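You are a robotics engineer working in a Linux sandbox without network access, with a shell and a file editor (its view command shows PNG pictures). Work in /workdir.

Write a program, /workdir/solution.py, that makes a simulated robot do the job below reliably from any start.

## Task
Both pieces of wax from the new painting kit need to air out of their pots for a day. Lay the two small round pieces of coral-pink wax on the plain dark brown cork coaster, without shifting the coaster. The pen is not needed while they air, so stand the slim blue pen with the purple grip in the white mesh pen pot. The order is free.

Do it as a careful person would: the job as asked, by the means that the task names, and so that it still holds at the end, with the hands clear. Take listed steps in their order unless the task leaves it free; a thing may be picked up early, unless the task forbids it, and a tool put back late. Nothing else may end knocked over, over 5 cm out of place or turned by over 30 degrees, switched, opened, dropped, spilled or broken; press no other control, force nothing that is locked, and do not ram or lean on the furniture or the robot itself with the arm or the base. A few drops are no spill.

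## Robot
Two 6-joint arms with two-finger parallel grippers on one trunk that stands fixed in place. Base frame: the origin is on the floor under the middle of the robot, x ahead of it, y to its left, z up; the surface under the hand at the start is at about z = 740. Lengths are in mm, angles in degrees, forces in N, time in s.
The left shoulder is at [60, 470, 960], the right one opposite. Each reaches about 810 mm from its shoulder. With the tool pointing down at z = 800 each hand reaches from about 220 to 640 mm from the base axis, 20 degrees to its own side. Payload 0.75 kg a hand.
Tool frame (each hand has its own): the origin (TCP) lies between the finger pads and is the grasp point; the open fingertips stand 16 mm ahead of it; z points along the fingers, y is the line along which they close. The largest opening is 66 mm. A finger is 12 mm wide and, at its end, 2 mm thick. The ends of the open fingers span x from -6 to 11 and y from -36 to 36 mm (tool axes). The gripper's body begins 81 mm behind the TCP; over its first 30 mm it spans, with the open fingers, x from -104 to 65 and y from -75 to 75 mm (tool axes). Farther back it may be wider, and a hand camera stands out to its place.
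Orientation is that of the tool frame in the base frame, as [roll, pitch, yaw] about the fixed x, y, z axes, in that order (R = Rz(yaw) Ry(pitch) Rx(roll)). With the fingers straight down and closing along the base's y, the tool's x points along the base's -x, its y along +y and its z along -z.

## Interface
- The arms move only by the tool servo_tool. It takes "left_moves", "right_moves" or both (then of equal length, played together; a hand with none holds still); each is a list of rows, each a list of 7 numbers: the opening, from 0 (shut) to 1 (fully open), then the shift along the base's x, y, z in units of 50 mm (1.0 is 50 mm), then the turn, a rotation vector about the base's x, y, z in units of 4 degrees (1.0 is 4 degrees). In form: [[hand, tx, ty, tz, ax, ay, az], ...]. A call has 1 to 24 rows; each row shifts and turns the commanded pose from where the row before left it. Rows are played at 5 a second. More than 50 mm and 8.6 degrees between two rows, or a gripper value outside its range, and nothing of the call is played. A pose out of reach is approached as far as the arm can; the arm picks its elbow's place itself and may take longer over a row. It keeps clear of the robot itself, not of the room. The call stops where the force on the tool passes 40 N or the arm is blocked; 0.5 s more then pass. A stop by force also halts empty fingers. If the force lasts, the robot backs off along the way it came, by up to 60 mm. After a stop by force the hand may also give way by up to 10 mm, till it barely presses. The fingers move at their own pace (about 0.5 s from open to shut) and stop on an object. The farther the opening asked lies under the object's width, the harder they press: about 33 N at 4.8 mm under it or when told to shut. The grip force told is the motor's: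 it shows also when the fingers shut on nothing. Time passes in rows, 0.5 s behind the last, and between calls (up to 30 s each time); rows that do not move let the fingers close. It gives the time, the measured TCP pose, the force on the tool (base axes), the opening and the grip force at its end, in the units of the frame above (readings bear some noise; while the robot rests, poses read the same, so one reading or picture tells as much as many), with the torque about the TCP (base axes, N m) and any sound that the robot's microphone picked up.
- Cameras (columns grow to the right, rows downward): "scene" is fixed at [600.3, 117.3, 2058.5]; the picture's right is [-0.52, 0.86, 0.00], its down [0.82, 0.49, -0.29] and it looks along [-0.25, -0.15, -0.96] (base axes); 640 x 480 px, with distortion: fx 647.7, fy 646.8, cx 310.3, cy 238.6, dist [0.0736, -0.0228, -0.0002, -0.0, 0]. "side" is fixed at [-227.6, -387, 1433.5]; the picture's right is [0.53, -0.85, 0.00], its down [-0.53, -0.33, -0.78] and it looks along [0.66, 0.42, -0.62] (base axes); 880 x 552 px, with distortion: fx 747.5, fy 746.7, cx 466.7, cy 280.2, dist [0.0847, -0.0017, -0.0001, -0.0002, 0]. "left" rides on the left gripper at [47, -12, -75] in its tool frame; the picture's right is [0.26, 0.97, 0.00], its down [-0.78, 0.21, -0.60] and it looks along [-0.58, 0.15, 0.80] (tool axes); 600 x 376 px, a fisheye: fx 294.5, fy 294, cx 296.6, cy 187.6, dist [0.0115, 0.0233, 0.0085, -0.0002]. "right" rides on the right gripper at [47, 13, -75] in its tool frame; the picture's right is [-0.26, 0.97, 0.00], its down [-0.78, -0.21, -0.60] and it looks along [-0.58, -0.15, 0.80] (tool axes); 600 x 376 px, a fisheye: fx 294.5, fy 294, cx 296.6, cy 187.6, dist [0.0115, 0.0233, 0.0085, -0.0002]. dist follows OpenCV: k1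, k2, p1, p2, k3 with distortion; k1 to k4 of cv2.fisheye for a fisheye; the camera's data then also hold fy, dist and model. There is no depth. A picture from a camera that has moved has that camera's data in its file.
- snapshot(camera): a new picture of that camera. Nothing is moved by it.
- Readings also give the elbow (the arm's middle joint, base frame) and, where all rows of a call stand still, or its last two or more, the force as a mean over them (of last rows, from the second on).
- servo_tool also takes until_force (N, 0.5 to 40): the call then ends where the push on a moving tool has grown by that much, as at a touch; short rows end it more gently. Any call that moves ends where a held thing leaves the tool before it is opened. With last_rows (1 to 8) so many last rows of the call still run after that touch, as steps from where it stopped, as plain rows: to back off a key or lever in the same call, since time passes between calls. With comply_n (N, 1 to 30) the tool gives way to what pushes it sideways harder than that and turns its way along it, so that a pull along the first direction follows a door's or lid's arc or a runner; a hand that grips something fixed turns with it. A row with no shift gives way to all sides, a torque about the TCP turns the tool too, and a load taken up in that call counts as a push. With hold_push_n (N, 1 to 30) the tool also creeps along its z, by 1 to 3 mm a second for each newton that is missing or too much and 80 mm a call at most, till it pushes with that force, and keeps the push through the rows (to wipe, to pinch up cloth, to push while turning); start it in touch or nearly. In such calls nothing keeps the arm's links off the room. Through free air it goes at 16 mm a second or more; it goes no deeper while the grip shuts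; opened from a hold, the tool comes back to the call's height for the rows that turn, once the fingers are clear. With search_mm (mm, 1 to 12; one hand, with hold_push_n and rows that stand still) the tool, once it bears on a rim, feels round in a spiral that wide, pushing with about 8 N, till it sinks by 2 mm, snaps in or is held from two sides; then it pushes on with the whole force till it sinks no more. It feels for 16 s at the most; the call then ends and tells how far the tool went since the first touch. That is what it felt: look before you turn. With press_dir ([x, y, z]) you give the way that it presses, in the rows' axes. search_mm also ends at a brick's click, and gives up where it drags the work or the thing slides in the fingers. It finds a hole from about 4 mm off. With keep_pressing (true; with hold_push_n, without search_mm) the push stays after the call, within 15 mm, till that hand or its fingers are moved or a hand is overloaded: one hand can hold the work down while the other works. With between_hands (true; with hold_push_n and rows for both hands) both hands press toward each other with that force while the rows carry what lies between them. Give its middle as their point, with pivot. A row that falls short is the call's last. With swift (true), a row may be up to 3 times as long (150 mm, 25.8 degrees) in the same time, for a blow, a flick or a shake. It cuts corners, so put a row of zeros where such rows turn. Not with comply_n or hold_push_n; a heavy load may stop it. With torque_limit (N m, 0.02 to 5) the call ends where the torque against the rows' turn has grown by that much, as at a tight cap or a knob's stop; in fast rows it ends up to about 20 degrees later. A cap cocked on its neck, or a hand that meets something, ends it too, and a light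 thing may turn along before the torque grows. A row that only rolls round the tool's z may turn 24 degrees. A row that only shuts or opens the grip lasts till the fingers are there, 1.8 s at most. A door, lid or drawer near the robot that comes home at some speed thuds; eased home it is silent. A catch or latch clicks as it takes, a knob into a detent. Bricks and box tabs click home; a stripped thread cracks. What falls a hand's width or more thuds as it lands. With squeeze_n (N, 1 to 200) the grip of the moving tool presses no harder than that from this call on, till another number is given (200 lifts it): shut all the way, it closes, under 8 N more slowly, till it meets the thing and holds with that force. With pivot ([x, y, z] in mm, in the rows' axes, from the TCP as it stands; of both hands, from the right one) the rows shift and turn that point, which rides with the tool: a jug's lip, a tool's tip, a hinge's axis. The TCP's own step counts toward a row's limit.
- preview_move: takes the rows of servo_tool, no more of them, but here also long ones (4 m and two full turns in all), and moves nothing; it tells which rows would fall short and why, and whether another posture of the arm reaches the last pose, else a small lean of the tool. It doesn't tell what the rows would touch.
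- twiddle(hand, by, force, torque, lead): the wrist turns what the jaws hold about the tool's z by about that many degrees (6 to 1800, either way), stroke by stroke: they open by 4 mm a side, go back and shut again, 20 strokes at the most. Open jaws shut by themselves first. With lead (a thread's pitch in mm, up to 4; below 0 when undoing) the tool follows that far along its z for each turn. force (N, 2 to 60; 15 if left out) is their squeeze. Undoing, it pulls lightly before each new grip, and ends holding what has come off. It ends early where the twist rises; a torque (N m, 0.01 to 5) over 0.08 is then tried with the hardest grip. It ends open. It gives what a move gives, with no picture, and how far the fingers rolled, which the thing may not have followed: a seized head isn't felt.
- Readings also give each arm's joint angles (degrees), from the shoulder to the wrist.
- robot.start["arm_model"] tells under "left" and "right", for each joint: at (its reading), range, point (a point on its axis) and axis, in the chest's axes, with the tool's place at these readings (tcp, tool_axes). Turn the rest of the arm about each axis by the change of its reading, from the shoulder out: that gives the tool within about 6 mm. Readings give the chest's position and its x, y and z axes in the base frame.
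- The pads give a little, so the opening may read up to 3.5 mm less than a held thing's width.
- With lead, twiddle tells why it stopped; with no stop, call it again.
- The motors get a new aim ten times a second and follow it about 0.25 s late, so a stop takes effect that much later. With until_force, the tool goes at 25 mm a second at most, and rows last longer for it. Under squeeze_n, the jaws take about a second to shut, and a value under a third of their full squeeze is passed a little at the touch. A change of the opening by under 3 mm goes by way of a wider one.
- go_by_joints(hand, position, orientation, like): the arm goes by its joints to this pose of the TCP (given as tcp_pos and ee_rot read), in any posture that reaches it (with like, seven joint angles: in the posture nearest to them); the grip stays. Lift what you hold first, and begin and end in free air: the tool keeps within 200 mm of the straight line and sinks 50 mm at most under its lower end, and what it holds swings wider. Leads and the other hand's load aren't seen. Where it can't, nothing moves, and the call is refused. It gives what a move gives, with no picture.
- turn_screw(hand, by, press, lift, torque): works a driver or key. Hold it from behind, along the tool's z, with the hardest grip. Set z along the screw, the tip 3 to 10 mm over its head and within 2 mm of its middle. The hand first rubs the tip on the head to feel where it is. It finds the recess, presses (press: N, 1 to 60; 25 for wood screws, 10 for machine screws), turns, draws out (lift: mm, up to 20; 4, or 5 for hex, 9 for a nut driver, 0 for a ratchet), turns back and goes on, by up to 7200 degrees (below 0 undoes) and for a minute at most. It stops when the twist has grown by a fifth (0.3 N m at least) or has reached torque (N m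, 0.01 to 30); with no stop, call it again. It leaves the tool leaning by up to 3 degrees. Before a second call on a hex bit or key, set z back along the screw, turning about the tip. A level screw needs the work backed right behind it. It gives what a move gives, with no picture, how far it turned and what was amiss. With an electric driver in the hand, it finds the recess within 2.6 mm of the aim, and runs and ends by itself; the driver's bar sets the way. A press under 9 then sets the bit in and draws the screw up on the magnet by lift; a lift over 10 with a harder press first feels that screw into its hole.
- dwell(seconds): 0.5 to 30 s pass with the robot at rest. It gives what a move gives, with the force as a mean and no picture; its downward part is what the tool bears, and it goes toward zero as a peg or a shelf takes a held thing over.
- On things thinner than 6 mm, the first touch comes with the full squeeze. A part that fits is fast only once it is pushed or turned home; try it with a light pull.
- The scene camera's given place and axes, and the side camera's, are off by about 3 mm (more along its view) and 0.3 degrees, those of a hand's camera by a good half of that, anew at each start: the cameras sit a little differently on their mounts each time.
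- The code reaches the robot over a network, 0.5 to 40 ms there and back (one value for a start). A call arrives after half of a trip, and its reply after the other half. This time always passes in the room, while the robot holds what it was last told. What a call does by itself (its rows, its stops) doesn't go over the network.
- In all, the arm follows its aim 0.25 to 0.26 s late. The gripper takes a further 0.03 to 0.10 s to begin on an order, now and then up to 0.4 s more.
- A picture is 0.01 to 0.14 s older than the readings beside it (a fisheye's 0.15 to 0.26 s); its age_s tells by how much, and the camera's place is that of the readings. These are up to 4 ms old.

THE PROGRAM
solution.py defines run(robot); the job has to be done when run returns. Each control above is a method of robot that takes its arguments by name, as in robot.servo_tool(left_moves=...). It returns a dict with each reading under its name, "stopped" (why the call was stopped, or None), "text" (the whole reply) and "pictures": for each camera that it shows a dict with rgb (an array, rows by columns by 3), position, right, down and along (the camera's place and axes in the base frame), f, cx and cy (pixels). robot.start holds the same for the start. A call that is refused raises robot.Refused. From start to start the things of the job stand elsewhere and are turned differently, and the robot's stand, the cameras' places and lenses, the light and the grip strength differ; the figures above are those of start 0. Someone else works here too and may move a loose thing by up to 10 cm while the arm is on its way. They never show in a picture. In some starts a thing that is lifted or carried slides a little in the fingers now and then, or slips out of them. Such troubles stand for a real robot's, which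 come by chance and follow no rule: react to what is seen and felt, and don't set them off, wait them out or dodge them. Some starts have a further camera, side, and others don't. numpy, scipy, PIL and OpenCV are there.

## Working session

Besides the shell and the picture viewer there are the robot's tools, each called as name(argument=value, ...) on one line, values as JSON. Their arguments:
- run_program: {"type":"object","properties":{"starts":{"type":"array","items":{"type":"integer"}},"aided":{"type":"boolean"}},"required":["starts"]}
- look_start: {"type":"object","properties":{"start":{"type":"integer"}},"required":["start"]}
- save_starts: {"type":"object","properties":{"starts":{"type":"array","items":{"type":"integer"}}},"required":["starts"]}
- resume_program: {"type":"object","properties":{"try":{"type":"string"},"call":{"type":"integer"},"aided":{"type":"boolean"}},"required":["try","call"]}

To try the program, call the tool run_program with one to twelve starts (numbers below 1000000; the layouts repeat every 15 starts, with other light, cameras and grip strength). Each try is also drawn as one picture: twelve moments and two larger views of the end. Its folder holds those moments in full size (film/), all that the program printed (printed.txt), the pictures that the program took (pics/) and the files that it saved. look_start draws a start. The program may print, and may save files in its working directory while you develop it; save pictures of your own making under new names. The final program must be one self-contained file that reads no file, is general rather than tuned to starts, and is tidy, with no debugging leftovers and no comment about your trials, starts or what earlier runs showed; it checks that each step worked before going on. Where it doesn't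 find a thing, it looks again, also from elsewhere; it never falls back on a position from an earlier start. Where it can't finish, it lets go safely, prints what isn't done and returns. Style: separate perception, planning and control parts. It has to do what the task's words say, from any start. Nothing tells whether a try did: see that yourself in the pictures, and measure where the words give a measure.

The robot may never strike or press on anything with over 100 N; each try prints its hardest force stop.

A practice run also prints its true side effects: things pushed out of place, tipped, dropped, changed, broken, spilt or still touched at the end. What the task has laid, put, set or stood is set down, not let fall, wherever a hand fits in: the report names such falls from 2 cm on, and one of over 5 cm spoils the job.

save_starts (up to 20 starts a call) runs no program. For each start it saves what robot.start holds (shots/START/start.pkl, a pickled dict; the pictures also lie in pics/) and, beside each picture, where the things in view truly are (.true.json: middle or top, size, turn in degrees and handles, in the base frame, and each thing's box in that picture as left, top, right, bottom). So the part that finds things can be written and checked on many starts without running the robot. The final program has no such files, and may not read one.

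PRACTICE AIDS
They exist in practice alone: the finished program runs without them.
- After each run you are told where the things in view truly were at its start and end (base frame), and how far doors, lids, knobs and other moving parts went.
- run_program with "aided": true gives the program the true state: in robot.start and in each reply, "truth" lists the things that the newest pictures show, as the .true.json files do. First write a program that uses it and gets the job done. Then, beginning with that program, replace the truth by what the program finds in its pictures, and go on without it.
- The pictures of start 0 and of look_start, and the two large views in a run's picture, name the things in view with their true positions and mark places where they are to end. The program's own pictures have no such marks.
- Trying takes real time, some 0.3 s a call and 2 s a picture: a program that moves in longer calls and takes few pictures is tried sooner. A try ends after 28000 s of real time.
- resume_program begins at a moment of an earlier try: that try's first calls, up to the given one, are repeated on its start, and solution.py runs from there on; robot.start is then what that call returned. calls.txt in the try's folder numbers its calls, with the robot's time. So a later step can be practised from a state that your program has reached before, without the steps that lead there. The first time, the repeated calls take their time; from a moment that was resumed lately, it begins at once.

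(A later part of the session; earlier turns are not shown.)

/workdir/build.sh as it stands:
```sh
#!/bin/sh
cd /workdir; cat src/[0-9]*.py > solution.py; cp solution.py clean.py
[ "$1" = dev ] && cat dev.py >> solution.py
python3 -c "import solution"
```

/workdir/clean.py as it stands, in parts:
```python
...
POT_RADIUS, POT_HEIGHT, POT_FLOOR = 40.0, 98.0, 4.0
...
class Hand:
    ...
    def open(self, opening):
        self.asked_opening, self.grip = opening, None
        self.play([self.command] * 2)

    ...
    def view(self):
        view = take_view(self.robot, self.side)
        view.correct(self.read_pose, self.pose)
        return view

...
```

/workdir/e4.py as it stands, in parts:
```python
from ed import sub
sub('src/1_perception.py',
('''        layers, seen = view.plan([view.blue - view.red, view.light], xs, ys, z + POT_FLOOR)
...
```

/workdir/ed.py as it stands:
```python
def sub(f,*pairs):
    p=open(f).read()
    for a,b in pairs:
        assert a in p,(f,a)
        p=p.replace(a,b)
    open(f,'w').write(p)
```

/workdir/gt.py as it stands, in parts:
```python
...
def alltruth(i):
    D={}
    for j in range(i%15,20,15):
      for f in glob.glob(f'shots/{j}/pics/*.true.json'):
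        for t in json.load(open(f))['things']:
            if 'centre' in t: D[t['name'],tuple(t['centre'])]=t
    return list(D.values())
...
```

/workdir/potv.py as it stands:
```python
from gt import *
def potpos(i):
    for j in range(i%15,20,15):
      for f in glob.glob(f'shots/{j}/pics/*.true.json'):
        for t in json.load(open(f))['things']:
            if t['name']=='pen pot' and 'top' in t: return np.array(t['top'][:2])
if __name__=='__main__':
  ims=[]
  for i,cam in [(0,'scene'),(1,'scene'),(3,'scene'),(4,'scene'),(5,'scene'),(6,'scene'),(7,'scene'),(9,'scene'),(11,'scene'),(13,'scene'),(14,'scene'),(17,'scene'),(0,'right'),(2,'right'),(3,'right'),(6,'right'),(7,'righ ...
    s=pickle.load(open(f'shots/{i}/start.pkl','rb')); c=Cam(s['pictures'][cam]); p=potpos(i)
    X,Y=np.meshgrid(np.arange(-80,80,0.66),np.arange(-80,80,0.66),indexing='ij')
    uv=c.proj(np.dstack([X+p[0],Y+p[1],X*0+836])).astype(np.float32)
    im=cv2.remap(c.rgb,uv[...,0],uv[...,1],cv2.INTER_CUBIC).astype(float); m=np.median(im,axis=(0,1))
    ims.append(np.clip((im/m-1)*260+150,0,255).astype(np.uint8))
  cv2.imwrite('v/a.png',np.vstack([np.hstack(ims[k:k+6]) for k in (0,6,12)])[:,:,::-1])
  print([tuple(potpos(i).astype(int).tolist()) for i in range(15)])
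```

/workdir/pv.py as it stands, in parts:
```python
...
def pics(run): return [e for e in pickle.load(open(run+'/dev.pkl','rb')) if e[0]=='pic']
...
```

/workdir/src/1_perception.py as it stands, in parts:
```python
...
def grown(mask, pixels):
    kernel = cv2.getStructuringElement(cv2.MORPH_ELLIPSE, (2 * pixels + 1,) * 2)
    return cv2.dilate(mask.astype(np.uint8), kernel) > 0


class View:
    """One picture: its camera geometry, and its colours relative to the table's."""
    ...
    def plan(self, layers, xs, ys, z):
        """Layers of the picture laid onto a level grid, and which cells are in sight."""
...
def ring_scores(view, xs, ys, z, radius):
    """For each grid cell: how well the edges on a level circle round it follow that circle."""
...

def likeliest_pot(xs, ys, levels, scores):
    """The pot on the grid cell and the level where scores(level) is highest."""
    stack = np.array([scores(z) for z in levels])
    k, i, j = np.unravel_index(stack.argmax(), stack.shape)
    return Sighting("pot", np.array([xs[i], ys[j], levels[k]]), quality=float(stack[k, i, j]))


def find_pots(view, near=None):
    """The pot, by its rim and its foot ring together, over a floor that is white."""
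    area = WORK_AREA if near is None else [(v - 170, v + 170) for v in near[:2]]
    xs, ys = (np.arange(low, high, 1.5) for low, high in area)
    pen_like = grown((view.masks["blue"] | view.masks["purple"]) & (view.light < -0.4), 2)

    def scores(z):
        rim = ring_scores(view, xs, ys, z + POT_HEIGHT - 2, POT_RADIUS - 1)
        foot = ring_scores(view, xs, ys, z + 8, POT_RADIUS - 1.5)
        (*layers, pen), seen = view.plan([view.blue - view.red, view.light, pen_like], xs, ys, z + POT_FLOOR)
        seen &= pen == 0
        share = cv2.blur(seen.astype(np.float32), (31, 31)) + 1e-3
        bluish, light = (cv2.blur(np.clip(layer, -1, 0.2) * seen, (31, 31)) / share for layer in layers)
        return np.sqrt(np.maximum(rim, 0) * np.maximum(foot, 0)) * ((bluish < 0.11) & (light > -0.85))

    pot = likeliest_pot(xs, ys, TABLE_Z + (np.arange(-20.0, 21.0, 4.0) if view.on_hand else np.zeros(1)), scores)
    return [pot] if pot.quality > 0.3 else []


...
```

View /workdir/v/a.png

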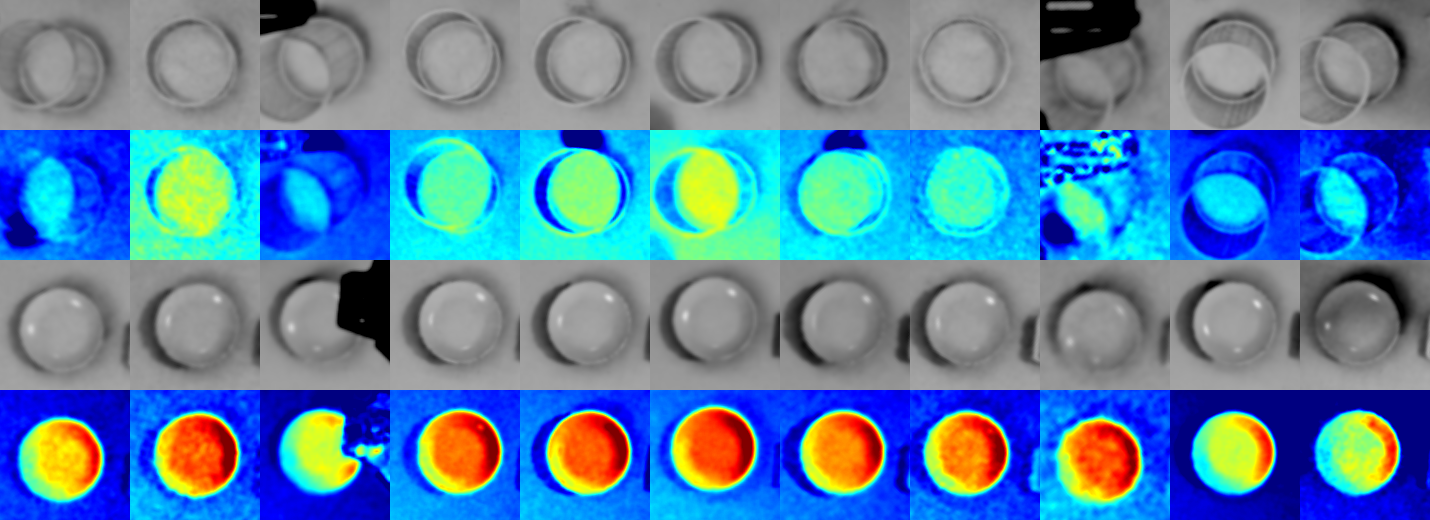

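```bash
cd /workdir && cat > e5.py <<'E'
from ed import sub
sub('src/1_perception.py',
('''        (*layers, pen), seen = view.plan([view.blue - view.red, view.light, pen_like], xs, ys, z + POT_FLOOR)
        seen &= pen == 0
        share = cv2.blur(seen.astype(np.float32), (31, 31)) + 1e-3
        bluish, light = (cv2.blur(np.clip(layer, -1, 0.2) * seen, (31, 31)) / share for layer in layers)
        return np.sqrt(np.maximum(rim, 0) * np.maximum(foot, 0)) * ((bluish < 0.11) & (light > -0.85))
''','''        (bluish, light), seen = view.plan([view.blue - view.red, view.light], xs, ys, z + POT_FLOOR)
        pale = seen & (np.abs(bluish - 0.1) < 0.25) & (light > -0.7)
        tint = ring_mean(bluish, pale, 0, 19) - ring_mean(bluish, pale, 33, 45)
        white = (tint < 0.095) & (ring_mean(light, seen, 0, 19) > -0.85)
        return np.sqrt(np.maximum(rim, 0) * np.maximum(foot, 0)) * white
'''),
('''    pen_like = grown((view.masks["blue"] | view.masks["purple"]) & (view.light < -0.4), 2)
''',''),
('''def likeliest_pot''','''def ring_mean(layer, valid, inner, outer):
    """For each grid cell: the mean of a layer's valid cells that lie between two distances from it."""
    offsets = np.arange(-outer, outer + 1)
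    distances = np.hypot(*np.meshgrid(offsets, offsets))
    ring = ((inner <= distances) & (distances <= outer)).astype(np.float32)
    total, count = (cv2.filter2D(cells.astype(np.float32), -1, ring) for cells in (layer * valid, valid))
    return total / (count + 1.0)


def likeliest_pot'''),
('over a floor that is white."""','over a floor that is no bluer than white."""'))
E
python3 e5.py; ./build.sh; cat > dish.py <<'E'
import pickle,glob,numpy as np,cv2,clean as S,pv
from gt import alltruth
from potv import potpos
np.set_printoptions(precision=2,suppress=True,linewidth=200)
def meas(v,c):
    xs,ys=(np.arange(x-150,x+150,1.5) for x in c[:2])
    sc=np.sqrt(np.maximum(S.ring_scores(v,xs,ys,836,39),0)*np.maximum(S.ring_scores(v,xs,ys,748,38.5),0))[85:115,85:115]
    (b,l),s=v.plan([v.blue-v.red,v.light],xs,ys,744.); pale=s&(np.abs(b-0.1)<0.25)&(l>-0.7)
    t=(S.ring_mean(b,pale,0,19)-S.ring_mean(b,pale,33,45))[85:115,85:115]
    return np.array([sc.max(),t.ravel()[sc.argmax()],(sc*(t<0.095)).max()])
for i in range(20):
    v=S.View(pickle.load(open(f'shots/{i}/start.pkl','rb'))['pictures']['scene'])
    d=[t for t in alltruth(i) if 'dish' in t['name']]
    print(i,'pot',meas(v,potpos(i)),'dish',d and meas(v,d[0]['centre']))
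for r,k,c,d in(('007_start4',33,[590,-130],[502,72]),('007_start2',31,[478,-113],[502,22]),('007_start1',45,[575,-232],[502,-28])):
    v=pv.view(pv.pics('runs/'+r)[k]); print(meas(v,c),meas(v,d))
E
python3 dish.py
```

```text
0 pot [0.42 0.04 0.42] dish [0.49 0.14 0.2 ]
1 pot [0.55 0.03 0.55] dish [0.17 0.1  0.1 ]
2 pot [0.56 0.03 0.56] dish [0.37 0.11 0.27]
3 pot [0.51 0.03 0.51] dish [0.41 0.08 0.41]
4 pot [0.55 0.04 0.55] dish [0.45 0.09 0.45]
5 pot [0.48 0.01 0.48] dish [ 0.   -0.02  0.  ]
6 pot [0.48 0.03 0.48] dish [0.47 0.12 0.13]
7 pot [0.6  0.03 0.6 ] dish [0.48 0.08 0.48]
8 pot [0.65 0.03 0.65] dish [0.16 0.1  0.13]
9 pot [0.6  0.05 0.6 ] dish [0.51 0.1  0.5 ]
10 pot [0.47 0.03 0.47] dish [0.16 0.09 0.16]
11 pot [0.63 0.04 0.63] dish [0.49 0.15 0.38]
12 pot [0.46 0.01 0.46] dish [0.17 0.09 0.17]
13 pot [0.58 0.05 0.58] dish [0.46 0.09 0.46]
14 pot [0.56 0.04 0.56] dish [0.42 0.12 0.29]
15 pot [0.33 0.03 0.33] dish [0.34 0.08 0.34]
16 pot [0.64 0.04 0.64] dish [0.5  0.13 0.35]
17 pot [0.57 0.03 0.57] dish [0.1  0.08 0.1 ]
18 pot [0.47 0.03 0.47] dish [0.12 0.05 0.12]
19 pot [0.56 0.03 0.56] dish [0.49 0.15 0.13]
[0.56 0.07 0.56] [0.45 0.09 0.45]
[ 0. -0.  0.] [0. 0. 0.]
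[0.53 0.04 0.53] [0.17 0.1  0.1 ]
```

```bash
cd /workdir && cat > e6.py <<'E'
from ed import sub
sub('src/1_perception.py',
('''        (bluish, light), seen = view.plan([view.blue - view.red, view.light], xs, ys, z + POT_FLOOR)
        pale = seen & (np.abs(bluish - 0.1) < 0.25) & (light > -0.7)
        tint = ring_mean(bluish, pale, 0, 19) - ring_mean(bluish, pale, 33, 45)
        white = (tint < 0.095) & (ring_mean(light, seen, 0, 19) > -0.85)
''','''        (bluish, light, strong), seen = view.plan([view.blue - view.red, view.light, vivid], xs, ys, z + POT_FLOOR)
        pale = seen & (strong == 0)
        tint = ring_mean(bluish, pale, 0, 21) - ring_mean(bluish, pale, 33, 45)
        white = ~grown(tint > 0.1, 14) & (ring_mean(light, seen, 0, 21) > -0.85)
'''),
('''    xs, ys = (np.arange(low, high, 1.5) for low, high in area)

''','''    xs, ys = (np.arange(low, high, 1.5) for low, high in area)
    vivid = grown(np.hypot(view.red, view.blue) > 0.24, 2)

'''))
sub('dish.py',
('''(b,l),s=v.plan([v.blue-v.red,v.light],xs,ys,744.); pale=s&(np.abs(b-0.1)<0.25)&(l>-0.7)''','''(b,l,g),s=v.plan([v.blue-v.red,v.light,S.grown(np.hypot(v.red,v.blue)>0.24,2)],xs,ys,744.); pale=s&(g==0)'''),
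('''t=(S.ring_mean(b,pale,0,19)-S.ring_mean(b,pale,33,45))[85''','''t=cv2.dilate(S.ring_mean(b,pale,0,21)-S.ring_mean(b,pale,33,45),cv2.getStructuringElement(2,(29,29)))[85'''),('t<0.095','t<0.1'),
("('007_start2',31,","('007_start2',33,"))
E
python3 e6.py; ./build.sh; python3 dish.py
```

```text
0 pot [0.42 0.04 0.42] dish [0.49 0.15 0.  ]
1 pot [0.55 0.04 0.55] dish [0.17 0.16 0.  ]
2 pot [0.56 0.04 0.56] dish [0.37 0.16 0.  ]
3 pot [0.51 0.04 0.51] dish [0.41 0.15 0.  ]
4 pot [0.55 0.04 0.55] dish [0.45 0.16 0.  ]
5 pot [0.48 0.02 0.48] dish [0. 0. 0.]
6 pot [0.48 0.03 0.48] dish [0.47 0.14 0.  ]
7 pot [0.6  0.03 0.6 ] dish [0.48 0.15 0.  ]
8 pot [0.65 0.03 0.65] dish [0.16 0.16 0.  ]
9 pot [0.6  0.05 0.6 ] dish [0.51 0.16 0.  ]
10 pot [0.47 0.04 0.47] dish [0.16 0.15 0.  ]
11 pot [0.63 0.04 0.63] dish [0.49 0.17 0.  ]
12 pot [0.46 0.04 0.46] dish [0.17 0.14 0.  ]
13 pot [0.58 0.05 0.58] dish [0.46 0.15 0.  ]
14 pot [0.56 0.04 0.56] dish [0.42 0.17 0.  ]
15 pot [0.33 0.05 0.33] dish [0.34 0.15 0.  ]
16 pot [0.64 0.04 0.64] dish [0.5  0.16 0.  ]
17 pot [0.57 0.03 0.57] dish [0.1  0.15 0.  ]
18 pot [0.47 0.03 0.47] dish [0.12 0.1  0.12]
19 pot [0.56 0.04 0.56] dish [0.49 0.16 0.  ]
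[0.56 0.04 0.56] [0.45 0.16 0.  ]
[0.56 0.04 0.56] [0.37 0.16 0.  ]
[0.53 0.04 0.53] [0.17 0.16 0.  ]
```

```bash
cd /workdir && ls && cat src/0_head.py src/1_perception.py
```

```text
build.sh
clean.py
clut.py
col.py
dev.py
dish.py
dish2.py
dump.py
e1.py
e2.py
e3.py
e4.py
e5.py
e6.py
ed.py
grid.py
gt.pkl
gt.py
heldt.py
lg.sh
lib0.py
lib1.py
mont.py
pics
pott.py
potv.py
pv.py
radt.py
reg.py
rimt.py
runs
shots
solution.py
src
src_v1
start0
tperc.py
tplan.py
tr.py
trand.py
v
"""Lay two pieces of wax on a cork coaster and stand a blue pen in a mesh pot.

The overhead camera maps the table. Each hand then closes in on its target with
its own camera and finds the last millimetres of height by a light touch. The
table is mapped anew after every step, so whatever was moved, lost or misplaced
simply comes up as a step again.

Lengths are in mm and angles in degrees, in the robot's base frame.
"""

import functools
import itertools
from dataclasses import dataclass, replace
from typing import NamedTuple

import cv2
import numpy as np
from scipy.optimize import least_squares
from scipy.spatial.transform import Rotation

TABLE_Z = 740.0
WORK_AREA = ((190.0, 780.0), (-520.0, 520.0))
UP = np.array([0.0, 0.0, 1.0])

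WAX_COUNT, WAX_RADIUS, WAX_HEIGHT = 2, 13.0, 7.0
COASTER_RADIUS, COASTER_HEIGHT = 41.0, 5.0
POT_RADIUS, POT_HEIGHT, POT_FLOOR = 40.0, 98.0, 4.0
# Stations along the pen, from its metal tip (-) to its white back end (+).
PEN_TIP, PEN_BACK = -57.0, 68.0
PEN_LINE = np.linspace([PEN_TIP, 0.0, 0.0], [PEN_BACK, 0.0, 0.0], 13)
PEN_AXIS_HEIGHT, PEN_SLOPE = 6.0, -0.033

# In the tool frame: the corners of a fingertip, and where the tips pinch a thing that lay on the table.
FINGERTIP = np.array([[-3.0, 0.0, 16.0], [7.0, 0.0, 16.0]])
PINCH = np.array([1.0, 0.0, 11.0])
FULL_OPENING = 66.0


class Setback(Exception):
    """A step did not go as planned; the table has to be looked at again."""


class Pose(NamedTuple):
    place: np.ndarray
    axes: np.ndarray

    def at(self, points):
        return self.place + np.asarray(points) @ self.axes.T

    def local(self, points):
        return (np.asarray(points) - self.place) @ self.axes

    def moved(self, shift, rotation=np.zeros(3)):
        return Pose(self.place + shift, turn_matrix(rotation) @ self.axes)

    def way_to(self, other):
        """The shift and the rotation vector that lead to another pose."""
        return other.place - self.place, turn_vector(other.axes @ self.axes.T)

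    def inside(self, frame):
        return Pose(frame.local(self.place), frame.axes.T @ self.axes)

    def riding_on(self, frame):
        return Pose(frame.at(self.place), frame.axes @ self.axes)


def turn(axis, degrees):
    return Rotation.from_euler(axis, degrees, degrees=True).as_matrix()


def turn_vector(matrix):
    return Rotation.from_matrix(matrix).as_rotvec(degrees=True)


def turn_matrix(vector):
    return Rotation.from_rotvec(vector, degrees=True).as_matrix()


def direction(degrees):
    return turn("z", degrees)[:, 0]


def bearing(vector):
    return float(np.degrees(np.arctan2(vector[1], vector[0])))


def apart(a, b):
    """Distance between points as seen from above."""
    return np.linalg.norm(np.asarray(a)[..., :2] - np.asarray(b)[..., :2], axis=-1)


# ============================================================== perception


def upright_rings(radius, heights, count=36):
    angles = np.linspace(0, 2 * np.pi, count, endpoint=False)
    return np.array([[radius * np.cos(a), radius * np.sin(a), z] for z in heights for a in angles])


def pen_part(profile):
    """Surface points of a part of the lying pen, from its (station, radius) profile."""
    angles = np.linspace(0, 2 * np.pi, 12, endpoint=False)
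    return np.array([[s, r * np.cos(a), PEN_AXIS_HEIGHT + PEN_SLOPE * s + r * np.sin(a)]
                     for s, r in profile for a in angles])


# A shape names, for each colour, its convex parts; its origin lies on what it rests on.
SHAPES = {
    "wax": {"coral": [upright_rings(WAX_RADIUS, (0.5, WAX_HEIGHT - 0.5))]},
    "coaster": {"cork": [upright_rings(COASTER_RADIUS, (0.0, COASTER_HEIGHT))]},
    "pen": {"purple": [pen_part([(-32, 5.0), (-29, 6.35), (1, 6.35), (4, 5.0)])],
            "blue": [pen_part([(-48, 1.5), (-32, 3.9)]), pen_part([(4, 3.7), (52, 3.7)])]},
}
PEN_GRIP_STATION = -14.0


@dataclass(eq=False)
class Sighting:
    """A thing's origin and heading, how well the picture bears it out, and how far off it may be."""
    kind: str
    place: np.ndarray
    heading: float = 0.0
    quality: float = 1.0
    doubt: float = 0.0

    @property
    def pose(self):
        return Pose(self.place, turn("z", self.heading))


def grown(mask, pixels):
    kernel = cv2.getStructuringElement(cv2.MORPH_ELLIPSE, (2 * pixels + 1,) * 2)
    return cv2.dilate(mask.astype(np.uint8), kernel) > 0


class View:
    """One picture: its camera geometry, and its colours relative to the table's."""

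    def __init__(self, picture):
        self.position = np.array(picture["position"], float)
        axes = np.column_stack([picture["right"], picture["down"], picture["along"]])
        self.axes = Rotation.from_matrix(axes).as_matrix()
        self.focal = np.array([picture["f"], picture.get("fy", picture["f"])], float)
        self.centre = np.array([picture["cx"], picture["cy"]], float)
        self.dist = np.array(picture.get("dist", np.zeros(5)), float)
        self.on_hand = picture.get("model") == "fisheye"
        self.height_doubt = 15.0 if self.on_hand else 3.0

        logs = np.log(cv2.GaussianBlur(picture["rgb"].astype(np.float32), (0, 0), 0.8) + 4)
        red, blue, light = logs[..., 0] - logs[..., 1], logs[..., 2] - logs[..., 1], logs.mean(2)
        table = light >= np.percentile(light, 70)
        self.red, self.blue, self.light = (c - np.median(c[table]) for c in (red, blue, light))
        red, blue, light = self.red, self.blue, self.light
        self.masks = {
            "coral": (red > 0.38) & (blue < 0.05) & (light > -2.0),
            "cork": (blue < -0.2) & (red < 0.33) & (light < -0.6) & (light > -2.3),
            "purple": (blue > 0.27) & (red > 0.02) & (blue > red) & (light > -2.0),
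            "blue": (red < -0.2) & (blue > 0.03) & (light > -2.0),
        }
        coloured = np.any(list(self.masks.values()), axis=0)
        dark = ((light < -1.35) & ~grown(coloured, 1)).astype(np.uint8)
        self.robot = cv2.morphologyEx(dark, cv2.MORPH_OPEN, np.ones((5, 5))) > 0
        self.hidden = grown(self.robot, 4)
        self.hidden[[0, 1, -2, -1], :] = self.hidden[:, [0, 1, -2, -1]] = True

    def correct(self, read, true):
        """Move the camera along with its hand, from the pose read to the true one."""
        self.position, self.axes = Pose(self.position, self.axes).inside(read).riding_on(true)

    def project(self, points):
        x, y, z = np.moveaxis((np.asarray(points, float) - self.position) @ self.axes, -1, 0)
        off_axis = np.hypot(x, y) + 1e-9
        if self.on_hand:
            radius, terms = np.arctan2(off_axis, z), self.dist[:4]
        else:
            radius, terms = np.minimum(off_axis / np.maximum(z, 1e-6), 1.3), self.dist[[0, 1, 4]]
        scale = radius * np.polyval([*terms[::-1], 1.0], radius ** 2) / off_axis
        return np.stack([x * scale, y * scale], axis=-1) * self.focal + self.centre

    def on_plane(self, pixel, z):
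        """Where a pixel's ray meets a level plane; None if it hardly points down."""
        undistort = cv2.fisheye.undistortPoints if self.on_hand else cv2.undistortPoints
        flat = ((np.asarray(pixel, float) - self.centre) / self.focal).reshape(1, 1, 2)
        ray = self.axes @ np.append(undistort(flat, np.eye(3), self.dist), 1.0)
        if ray[2] > -0.2 * np.linalg.norm(ray):
            return None
        return self.position + ray * (z - self.position[2]) / ray[2]

    def pixels_per_mm(self, point):
        return self.focal[0] / np.linalg.norm(point - self.position)

    def plan(self, layers, xs, ys, z):
        """Layers of the picture laid onto a level grid, and which cells are in sight."""
        grid = np.stack(np.broadcast_arrays(xs[:, None], ys[None, :], z), axis=-1)
        pixels = self.project(grid).astype(np.float32)
        laid = [cv2.remap(layer.astype(np.float32), pixels, None, cv2.INTER_LINEAR)
                for layer in (*layers, ~self.hidden)]
        return laid[:-1], laid[-1] > 0.99


def blobs(view, colour):
    """(middle pixel, mask) of each patch of a colour."""
    count, labels, stats, middles = cv2.connectedComponentsWithStats(view.masks[colour].astype(np.uint8))
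    return [(middles[k], labels == k) for k in range(1, count) if stats[k, cv2.CC_STAT_AREA] >= 12]


def outline(mask, ignored):
    contours, _ = cv2.findContours(mask.astype(np.uint8), cv2.RETR_EXTERNAL, cv2.CHAIN_APPROX_NONE)
    pixels = np.concatenate([np.zeros((0, 1, 2), int), *contours])[:, 0]
    return pixels[~ignored[pixels[:, 1], pixels[:, 0]]].astype(float)


def convex_hull(pixels):
    return pixels[cv2.convexHull(pixels.astype(np.float32), returnPoints=False).ravel()]


def outside_by(pixels, corners):
    """Signed distance of pixels from the convex hull of corners."""
    hull = convex_hull(corners)
    edges = np.roll(hull, -1, axis=0) - hull
    normals = edges[:, ::-1] * [1, -1] / (np.linalg.norm(edges, axis=1, keepdims=True) + 1e-9)
    return (pixels @ normals.T - (hull * normals).sum(1)).max(1)


def round_outline(mask, ignored):
    """The outline of a convex thing, without the bites that glare or things in front take out of it."""
    pixels = outline(mask, ignored)
    return pixels[outside_by(pixels, np.argwhere(mask)[:, ::-1]) > -1.5]


def fit_shape(view, shape, outlines, placing, guess, doubt):
    """Fit a shape's silhouette to the outlines seen, which are given by colour.

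    placing(values, points) puts the shape's points into the base frame; guess and
    doubt are the prior on its values. Returns the values, the share of the outlines
    that fits, and the share of the silhouette that they bear out.
    """
    total = sum(len(pixels) for pixels in outlines.values())
    samples = {colour: pixels[::1 + total // 160] for colour, pixels in outlines.items() if len(pixels)}
    prior, spread = np.append(guess, -0.5), np.append(doubt, 0.3)

    def gaps(values):
        return np.concatenate([
            np.min([outside_by(pixels, view.project(placing(values, part))) for part in shape[colour]], axis=0)
            for colour, pixels in samples.items()]) - values[-1]

    def misfit(steps, scale):
        gap = gaps(prior + steps)
        return np.append(np.sign(gap) * scale * np.sqrt(np.log1p((gap / scale) ** 2)) / 1.5, steps / spread)

    steps = np.zeros(len(prior))
    for scale in (8.0, 1.5):
        steps = least_squares(misfit, steps, args=(scale,), max_nfev=25, xtol=1e-4, ftol=1e-4).x
    values = prior + steps
    girth = sum(cv2.arcLength(convex_hull(view.project(placing(values, part))).astype(np.float32), True)
                for parts in shape.values() for part in parts)
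    fitting = np.mean(np.abs(gaps(values)) < 0.9 + 0.003 * girth)
    return values[:-1], fitting, fitting * total / (0.9 * girth)


def lying(values, points):
    """Placing by x, y, z and heading."""
    cos, sin = np.cos(np.radians(values[3])), np.sin(np.radians(values[3]))
    return points @ np.array([[cos, sin, 0], [-sin, cos, 0], [0, 0, 1]]) + values[:3]


def fit_lying(view, kind, outlines, place, heading=0.0):
    """A sighting of a thing lying near a place, or None if the outlines don't bear it out."""
    if sum(len(pixels) for pixels in outlines.values()) < 10:
        return None
    doubt = [100.0, 100.0, view.height_doubt, 30.0 if kind == "pen" else 0.01]
    values, fitting, borne_out = fit_shape(view, SHAPES[kind], outlines, lying,
                                           [*place[:2], TABLE_Z, heading], doubt)
    if fitting < 0.65 or borne_out < 0.3 or abs(values[2] - TABLE_Z) > 3 * view.height_doubt:
        return None
    return Sighting(kind, values[:3], values[3], fitting * min(borne_out, 1.0))


def in_work_area(place):
    return place is not None and all(low < v < high for v, (low, high) in zip(place, WORK_AREA))


def sized_like(view, mask, place, area, least=0.12, most=2.5):
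    return least < mask.sum() / (area * view.pixels_per_mm(place) ** 2) < most


def split_touching(mask):
    """One mask for each round lobe of a patch."""
    depth = cv2.distanceTransform(mask.astype(np.uint8), cv2.DIST_L2, 5)
    count, cores = cv2.connectedComponents((depth > 0.8 * depth.max()).astype(np.uint8))
    if count != 3:
        return [mask]
    first, second = (cv2.distanceTransform((cores != k).astype(np.uint8), cv2.DIST_L2, 5) for k in (1, 2))
    return [mask & (first <= second), mask & (first > second)]


def find_waxes(view):
    """Evenly coral discs of the right size on a plain ground."""
    plain = view.masks["cork"] | (np.hypot(view.red, view.blue) < 0.25)
    speckle = np.hypot(*np.gradient(view.light))
    found = []
    for middle, patch in blobs(view, "coral"):
        place = view.on_plane(middle, TABLE_Z + WAX_HEIGHT / 2)
        if not in_work_area(place) or not sized_like(view, patch, place, np.pi * WAX_RADIUS ** 2, most=4.0):
            continue
        around = grown(patch, 6) & ~grown(patch, 3) & ~view.hidden
        off_colour = np.percentile(view.red[patch], 75) < 0.58 or np.median(view.blue[patch]) < -0.4
        beads = np.median(view.light[patch]) < -0.9 and np.percentile(speckle[patch], 30) > 0.025
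        if off_colour or beads or plain[around].sum() < 0.6 * around.sum():
            continue
        for lobe in split_touching(patch):
            place = view.on_plane(np.argwhere(lobe).mean(0)[::-1], TABLE_Z + WAX_HEIGHT / 2)
            edge = round_outline(lobe, view.hidden | grown(patch & ~lobe, 2))
            if place is not None:
                found.append(fit_lying(view, "wax", {"coral": edge}, place))
    return sorted(filter(None, found), key=lambda wax: -wax.quality)


def find_coasters(view):
    """Dark brown discs of the right size, which fingers and wax may cut into several patches."""
    ignored = view.hidden | grown(view.masks["coral"], 3)
    area = np.pi * COASTER_RADIUS ** 2
    patches = [(view.on_plane(middle, TABLE_Z + COASTER_HEIGHT), patch) for middle, patch in blobs(view, "cork")]
    patches = [(place, patch) for place, patch in patches
               if in_work_area(place) and sized_like(view, patch, place, area, least=0.03)]
    found = []
    for place, patch in patches:
        if sized_like(view, patch, place, area):
            whole = np.any([other for at, other in patches if apart(at, place) < 1.6 * COASTER_RADIUS], axis=0)
            found.append(fit_lying(view, "coaster", {"cork": round_outline(whole, ignored)}, place))
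    return sorted(filter(None, found), key=lambda coaster: -coaster.quality)


def pen_outlines(view, grip, blue):
    return {"purple": outline(grip, view.hidden), "blue": outline(blue, view.hidden | grown(grip, 4))}


def find_pens(view):
    """Lying pens whose purple grip has a blue barrel next to it."""
    blue_patches = blobs(view, "blue")
    found = []
    for middle, grip in blobs(view, "purple"):
        place = view.on_plane(middle, TABLE_Z + PEN_AXIS_HEIGHT)
        if not in_work_area(place) or not sized_like(view, grip, place, 36 * 13):
            continue
        next_to = grown(grip, 5)
        touching = [(pixel, patch) for pixel, patch in blue_patches if (patch & next_to).any()]
        if not touching:
            continue
        blue = np.any([patch for _, patch in touching], axis=0)
        barrel = view.on_plane(max(touching, key=lambda blob: blob[1].sum())[0], place[2])
        if barrel is None:
            continue
        outlines, fits = pen_outlines(view, grip, blue), []
        for heading in (bearing(barrel - place), bearing(place - barrel)):
            origin = place - PEN_GRIP_STATION * direction(heading)
            fits.append(fit_lying(view, "pen", outlines, origin, heading))
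        found.append(max(filter(None, fits), key=lambda pen: pen.quality, default=None))
    return sorted(filter(None, found), key=lambda pen: -pen.quality)


def ring_scores(view, xs, ys, z, radius):
    """For each grid cell: how well the edges on a level circle round it follow that circle."""
    cell = xs[1] - xs[0]
    (light,), seen = view.plan([view.light], xs, ys, z)
    seen &= ~view.plan([grown(np.any(list(view.masks.values()), axis=0), 3)], xs, ys, z)[0][0].astype(bool)
    along_x, along_y = np.gradient(cv2.GaussianBlur(light, (0, 0), 0.8 / cell), float(cell))
    energy = cv2.GaussianBlur(along_x ** 2 + along_y ** 2, (0, 0), 1.5 / cell) + 0.015 ** 2
    offsets = np.arange(-int(48 / cell), int(48 / cell) + 1) * cell
    dx, dy = np.meshgrid(offsets, offsets, indexing="ij")
    ring = np.exp(-0.5 * ((np.hypot(dx, dy) - radius) / 1.8) ** 2)
    ring, twice = ring / ring.sum(), 2 * np.arctan2(dy, dx)

    def summed(layer, kernel):
        return cv2.filter2D((layer * seen).astype(np.float32), -1, kernel, borderType=cv2.BORDER_CONSTANT)

    score = (summed((along_x ** 2 - along_y ** 2) / energy, ring * np.cos(twice))
             + summed(2 * along_x * along_y / energy, ring * np.sin(twice)))
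    return score / np.maximum(summed(1.0, ring), 0.7)


def ring_mean(layer, valid, inner, outer):
    """For each grid cell: the mean of a layer's valid cells that lie between two distances from it."""
    offsets = np.arange(-outer, outer + 1)
    distances = np.hypot(*np.meshgrid(offsets, offsets))
    ring = ((inner <= distances) & (distances <= outer)).astype(np.float32)
    total, count = (cv2.filter2D(cells.astype(np.float32), -1, ring) for cells in (layer * valid, valid))
    return total / (count + 1.0)


def likeliest_pot(xs, ys, levels, scores):
    """The pot on the grid cell and the level where scores(level) is highest."""
    stack = np.array([scores(z) for z in levels])
    k, i, j = np.unravel_index(stack.argmax(), stack.shape)
    return Sighting("pot", np.array([xs[i], ys[j], levels[k]]), quality=float(stack[k, i, j]))


def find_pots(view, near=None):
    """The pot, by its rim and its foot ring together, over a floor that is no bluer than white."""
    area = WORK_AREA if near is None else [(v - 170, v + 170) for v in near[:2]]
    xs, ys = (np.arange(low, high, 1.5) for low, high in area)
    vivid = grown(np.hypot(view.red, view.blue) > 0.24, 2)

    def scores(z):
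        rim = ring_scores(view, xs, ys, z + POT_HEIGHT - 2, POT_RADIUS - 1)
        foot = ring_scores(view, xs, ys, z + 8, POT_RADIUS - 1.5)
        (bluish, light, strong), seen = view.plan([view.blue - view.red, view.light, vivid], xs, ys, z + POT_FLOOR)
        pale = seen & (strong == 0)
        tint = ring_mean(bluish, pale, 0, 21) - ring_mean(bluish, pale, 33, 45)
        white = ~grown(tint > 0.1, 14) & (ring_mean(light, seen, 0, 21) > -0.85)
        return np.sqrt(np.maximum(rim, 0) * np.maximum(foot, 0)) * white

    pot = likeliest_pot(xs, ys, TABLE_Z + (np.arange(-20.0, 21.0, 4.0) if view.on_hand else np.zeros(1)), scores)
    return [pot] if pot.quality > 0.3 else []


def find_rim(view, expected):
    """The pot from close above, where only its rim shows; None unless that is about where it is expected."""
    xs, ys = (np.arange(v - 90, v + 90, 1.0) for v in expected.place[:2])
    pot = likeliest_pot(xs, ys, expected.place[2] + np.arange(-14.0, 13.0, 2.0),
                        lambda z: ring_scores(view, xs, ys, z + POT_HEIGHT - 2, POT_RADIUS - 1))
    return pot if pot.quality > 0.33 and apart(pot.place, expected.place) < 20.0 else None


def find_near(view, expected, within):
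    """The thing of the expected kind that is seen nearest to the expected place, or None."""
    finders = {"wax": find_waxes, "coaster": find_coasters, "pen": find_pens,
               "pot": lambda seen: find_pots(seen, expected.place)}
    near = [thing for thing in finders[expected.kind](view) if apart(thing.place, expected.place) < within]
    return min(near, key=lambda thing: apart(thing.place, expected.place), default=None)


def silhouette(view, points):
    mask = np.zeros(view.hidden.shape, np.uint8)
    cv2.fillConvexPoly(mask, np.round(convex_hull(view.project(points))).astype(np.int32), 1)
    return mask > 0


def pen_stands_in(view, pot):
    """Whether the pen's two colours show within the pot's outline."""
    inside = silhouette(view, pot.place + upright_rings(POT_RADIUS + 10, (0.0, POT_HEIGHT + 15)))
    purple = inside & (view.blue > 0.15) & (view.red > 0.0) & (view.blue > view.red)
    blue = inside & (view.red < -0.12) & (view.blue > 0.03)
    areas = np.array([purple.sum(), blue.sum()]) / view.pixels_per_mm(pot.place) ** 2
    return areas.sum() > 80 and areas.min() > 15


def find_held_pen(view, tool, held):
    """The pen's pose in the tool frame, sought near the one it was gripped in; None if it is not there."""
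    def slipped(values):
        rotation = turn_matrix(values[3] * held.axes[:, 2] + [0.0, values[4], 0.0])
        return Pose(PINCH + values[:3] + rotation @ (held.place - PINCH), rotation @ held.axes)

    def placing(values, points):
        return tool.at(slipped(values).at(points))

    parts = [part for parts in SHAPES["pen"].values() for part in parts]
    near = grown(silhouette(view, placing(np.zeros(5), np.concatenate(parts))), 25)
    grip, blue = (cv2.morphologyEx((view.masks[colour] & near).astype(np.uint8), cv2.MORPH_OPEN, np.ones((5, 5))) > 0
                  for colour in ("purple", "blue"))
    if grip.sum() + blue.sum() < 300:
        return None
    values, fitting, _ = fit_shape(view, SHAPES["pen"], pen_outlines(view, grip, blue), placing,
                                   np.zeros(5), [4.0, 2.0, 4.0, 3.0, 8.0])
    return slipped(values) if fitting > 0.6 else None


class Calibration:
    """How a hand truly lies against its readings: a shift and a rotation that ride on the arm's waist."""

    DOUBT = np.array([10.0, 10.0, 7.0, 3.0, 3.0, 3.0])

    def __init__(self, waist_of):
        self.waist_of, self.error, self.pairs = waist_of, np.zeros(6), []

    def shifted(self, pose, error):
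        waist = turn("z", self.waist_of(pose))
        return pose.moved(waist @ error[:3], waist @ error[3:])

    def true(self, read):
        return self.shifted(read, self.error)

    def read(self, true):
        return self.shifted(true, -self.error)

    def refine(self, read, view, matches):
        """Take in pairs of (mapped thing, the hand's sighting of it) from one corrected view."""
        pose = self.true(read)
        self.pairs += [(read, pose.local(view.position), pose.local(seen.place), mapped) for mapped, seen in matches]
        self.error = least_squares(self.misfit, self.error, loss="soft_l1", f_scale=1.5).x

    def misfit(self, error):
        terms = [error / self.DOUBT]
        for read, eye, seen, mapped in self.pairs:
            gap = self.shifted(read, error).local(mapped.place) - seen
            distance = np.linalg.norm(seen - eye)
            ray = (seen - eye) / distance
            along = gap @ ray
            terms += [(gap - along * ray) / (mapped.doubt + 1.0 + 0.008 * distance),
                      [along / (1.0 + 0.03 * distance)]]
        return np.concatenate(terms)


class Table:
    """Where the things of the job are, and which parts of the table are not bare."""

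    CELL = 2.0
    XS, YS = np.arange(*WORK_AREA[0], CELL), np.arange(*WORK_AREA[1], CELL)
    GRID = np.stack(np.meshgrid(XS, YS, indexing="ij"), axis=-1)

    def __init__(self, overhead):
        self.waxes, self.coaster, self.pot, self.pen, self.pen_in_pot = [], None, None, None, False
        (light, red, blue), seen = overhead.plan([overhead.light, overhead.red, overhead.blue],
                                                 self.XS, self.YS, TABLE_Z + 4)
        edges = np.hypot(*np.gradient(light, self.CELL)) > 0.03
        self.clutter = edges | (np.hypot(red, blue) > 0.2) | (light < -0.7) | ~seen
        self.add(overhead, doubt=1.0)

    def add(self, view, doubt):
        """Fill in from a view whatever is still missing."""
        def mapped(things):
            return [replace(thing, place=np.append(thing.place[:2], TABLE_Z), doubt=doubt)
                    for thing in things if thing.quality > 0.4]

        self.coaster = self.coaster or next(iter(mapped(find_coasters(view))), None)
        self.pot = self.pot or next(iter(mapped(find_pots(view))), None)
        for wax in mapped(find_waxes(view)):
            if len(self.waxes) < WAX_COUNT and all(apart(wax.place, known.place) > 20 + doubt for known in self.waxes):
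                self.waxes.append(wax)
                if self.from_coaster(wax) < COASTER_RADIUS:
                    wax.place[2] += COASTER_HEIGHT
        if not (self.pen or self.pen_in_pot):
            outside = (pen for pen in mapped(find_pens(view))
                       if not self.pot or apart(pen.pose.at(PEN_LINE), self.pot.place).min() > POT_RADIUS - 5)
            self.pen = next(outside, None)
            self.pen_in_pot = bool(not self.pen and self.pot and pen_stands_in(view, self.pot))

    def from_coaster(self, wax):
        return apart(wax.place, self.coaster.place) if self.coaster else np.inf

    def laid(self, wax):
        """Whether a piece of wax lies wholly on the coaster."""
        return bool(self.from_coaster(wax) < COASTER_RADIUS - WAX_RADIUS)

    @property
    def landmarks(self):
        return list(filter(None, [*self.waxes, self.coaster, self.pen]))

    @property
    def complete(self):
        return bool(len(self.waxes) == WAX_COUNT and self.coaster and self.pot and (self.pen or self.pen_in_pot))

    def footprint(self, thing, margin=0.0):
        if thing.kind != "pen":
            return apart(self.GRID, thing.place) < margin + (WAX_RADIUS if thing.kind == "wax" else COASTER_RADIUS)
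        along, across = np.moveaxis((self.GRID - thing.place[:2]) @ thing.pose.axes[:2, :2], -1, 0)
        return np.hypot(along - np.clip(along, PEN_TIP, PEN_BACK), across) < margin + 7.0

    def room(self, without):
        """A function that tells how far points are from anything on the table but the given things."""
        taken = self.clutter.copy()
        for thing in without:
            taken &= ~self.footprint(thing, 8.0)
        for thing in self.landmarks:
            if thing not in without:
                taken |= self.footprint(thing)
        distances = self.CELL * cv2.distanceTransform((~taken).astype(np.uint8), cv2.DIST_L2, 5)

        def distance(points):
            cells = np.round((np.asarray(points)[..., :2] - self.GRID[0, 0]) / self.CELL).astype(int)
            return distances[tuple(np.moveaxis(np.clip(cells, 0, np.array(taken.shape) - 1), -1, 0))]
        return distance
```

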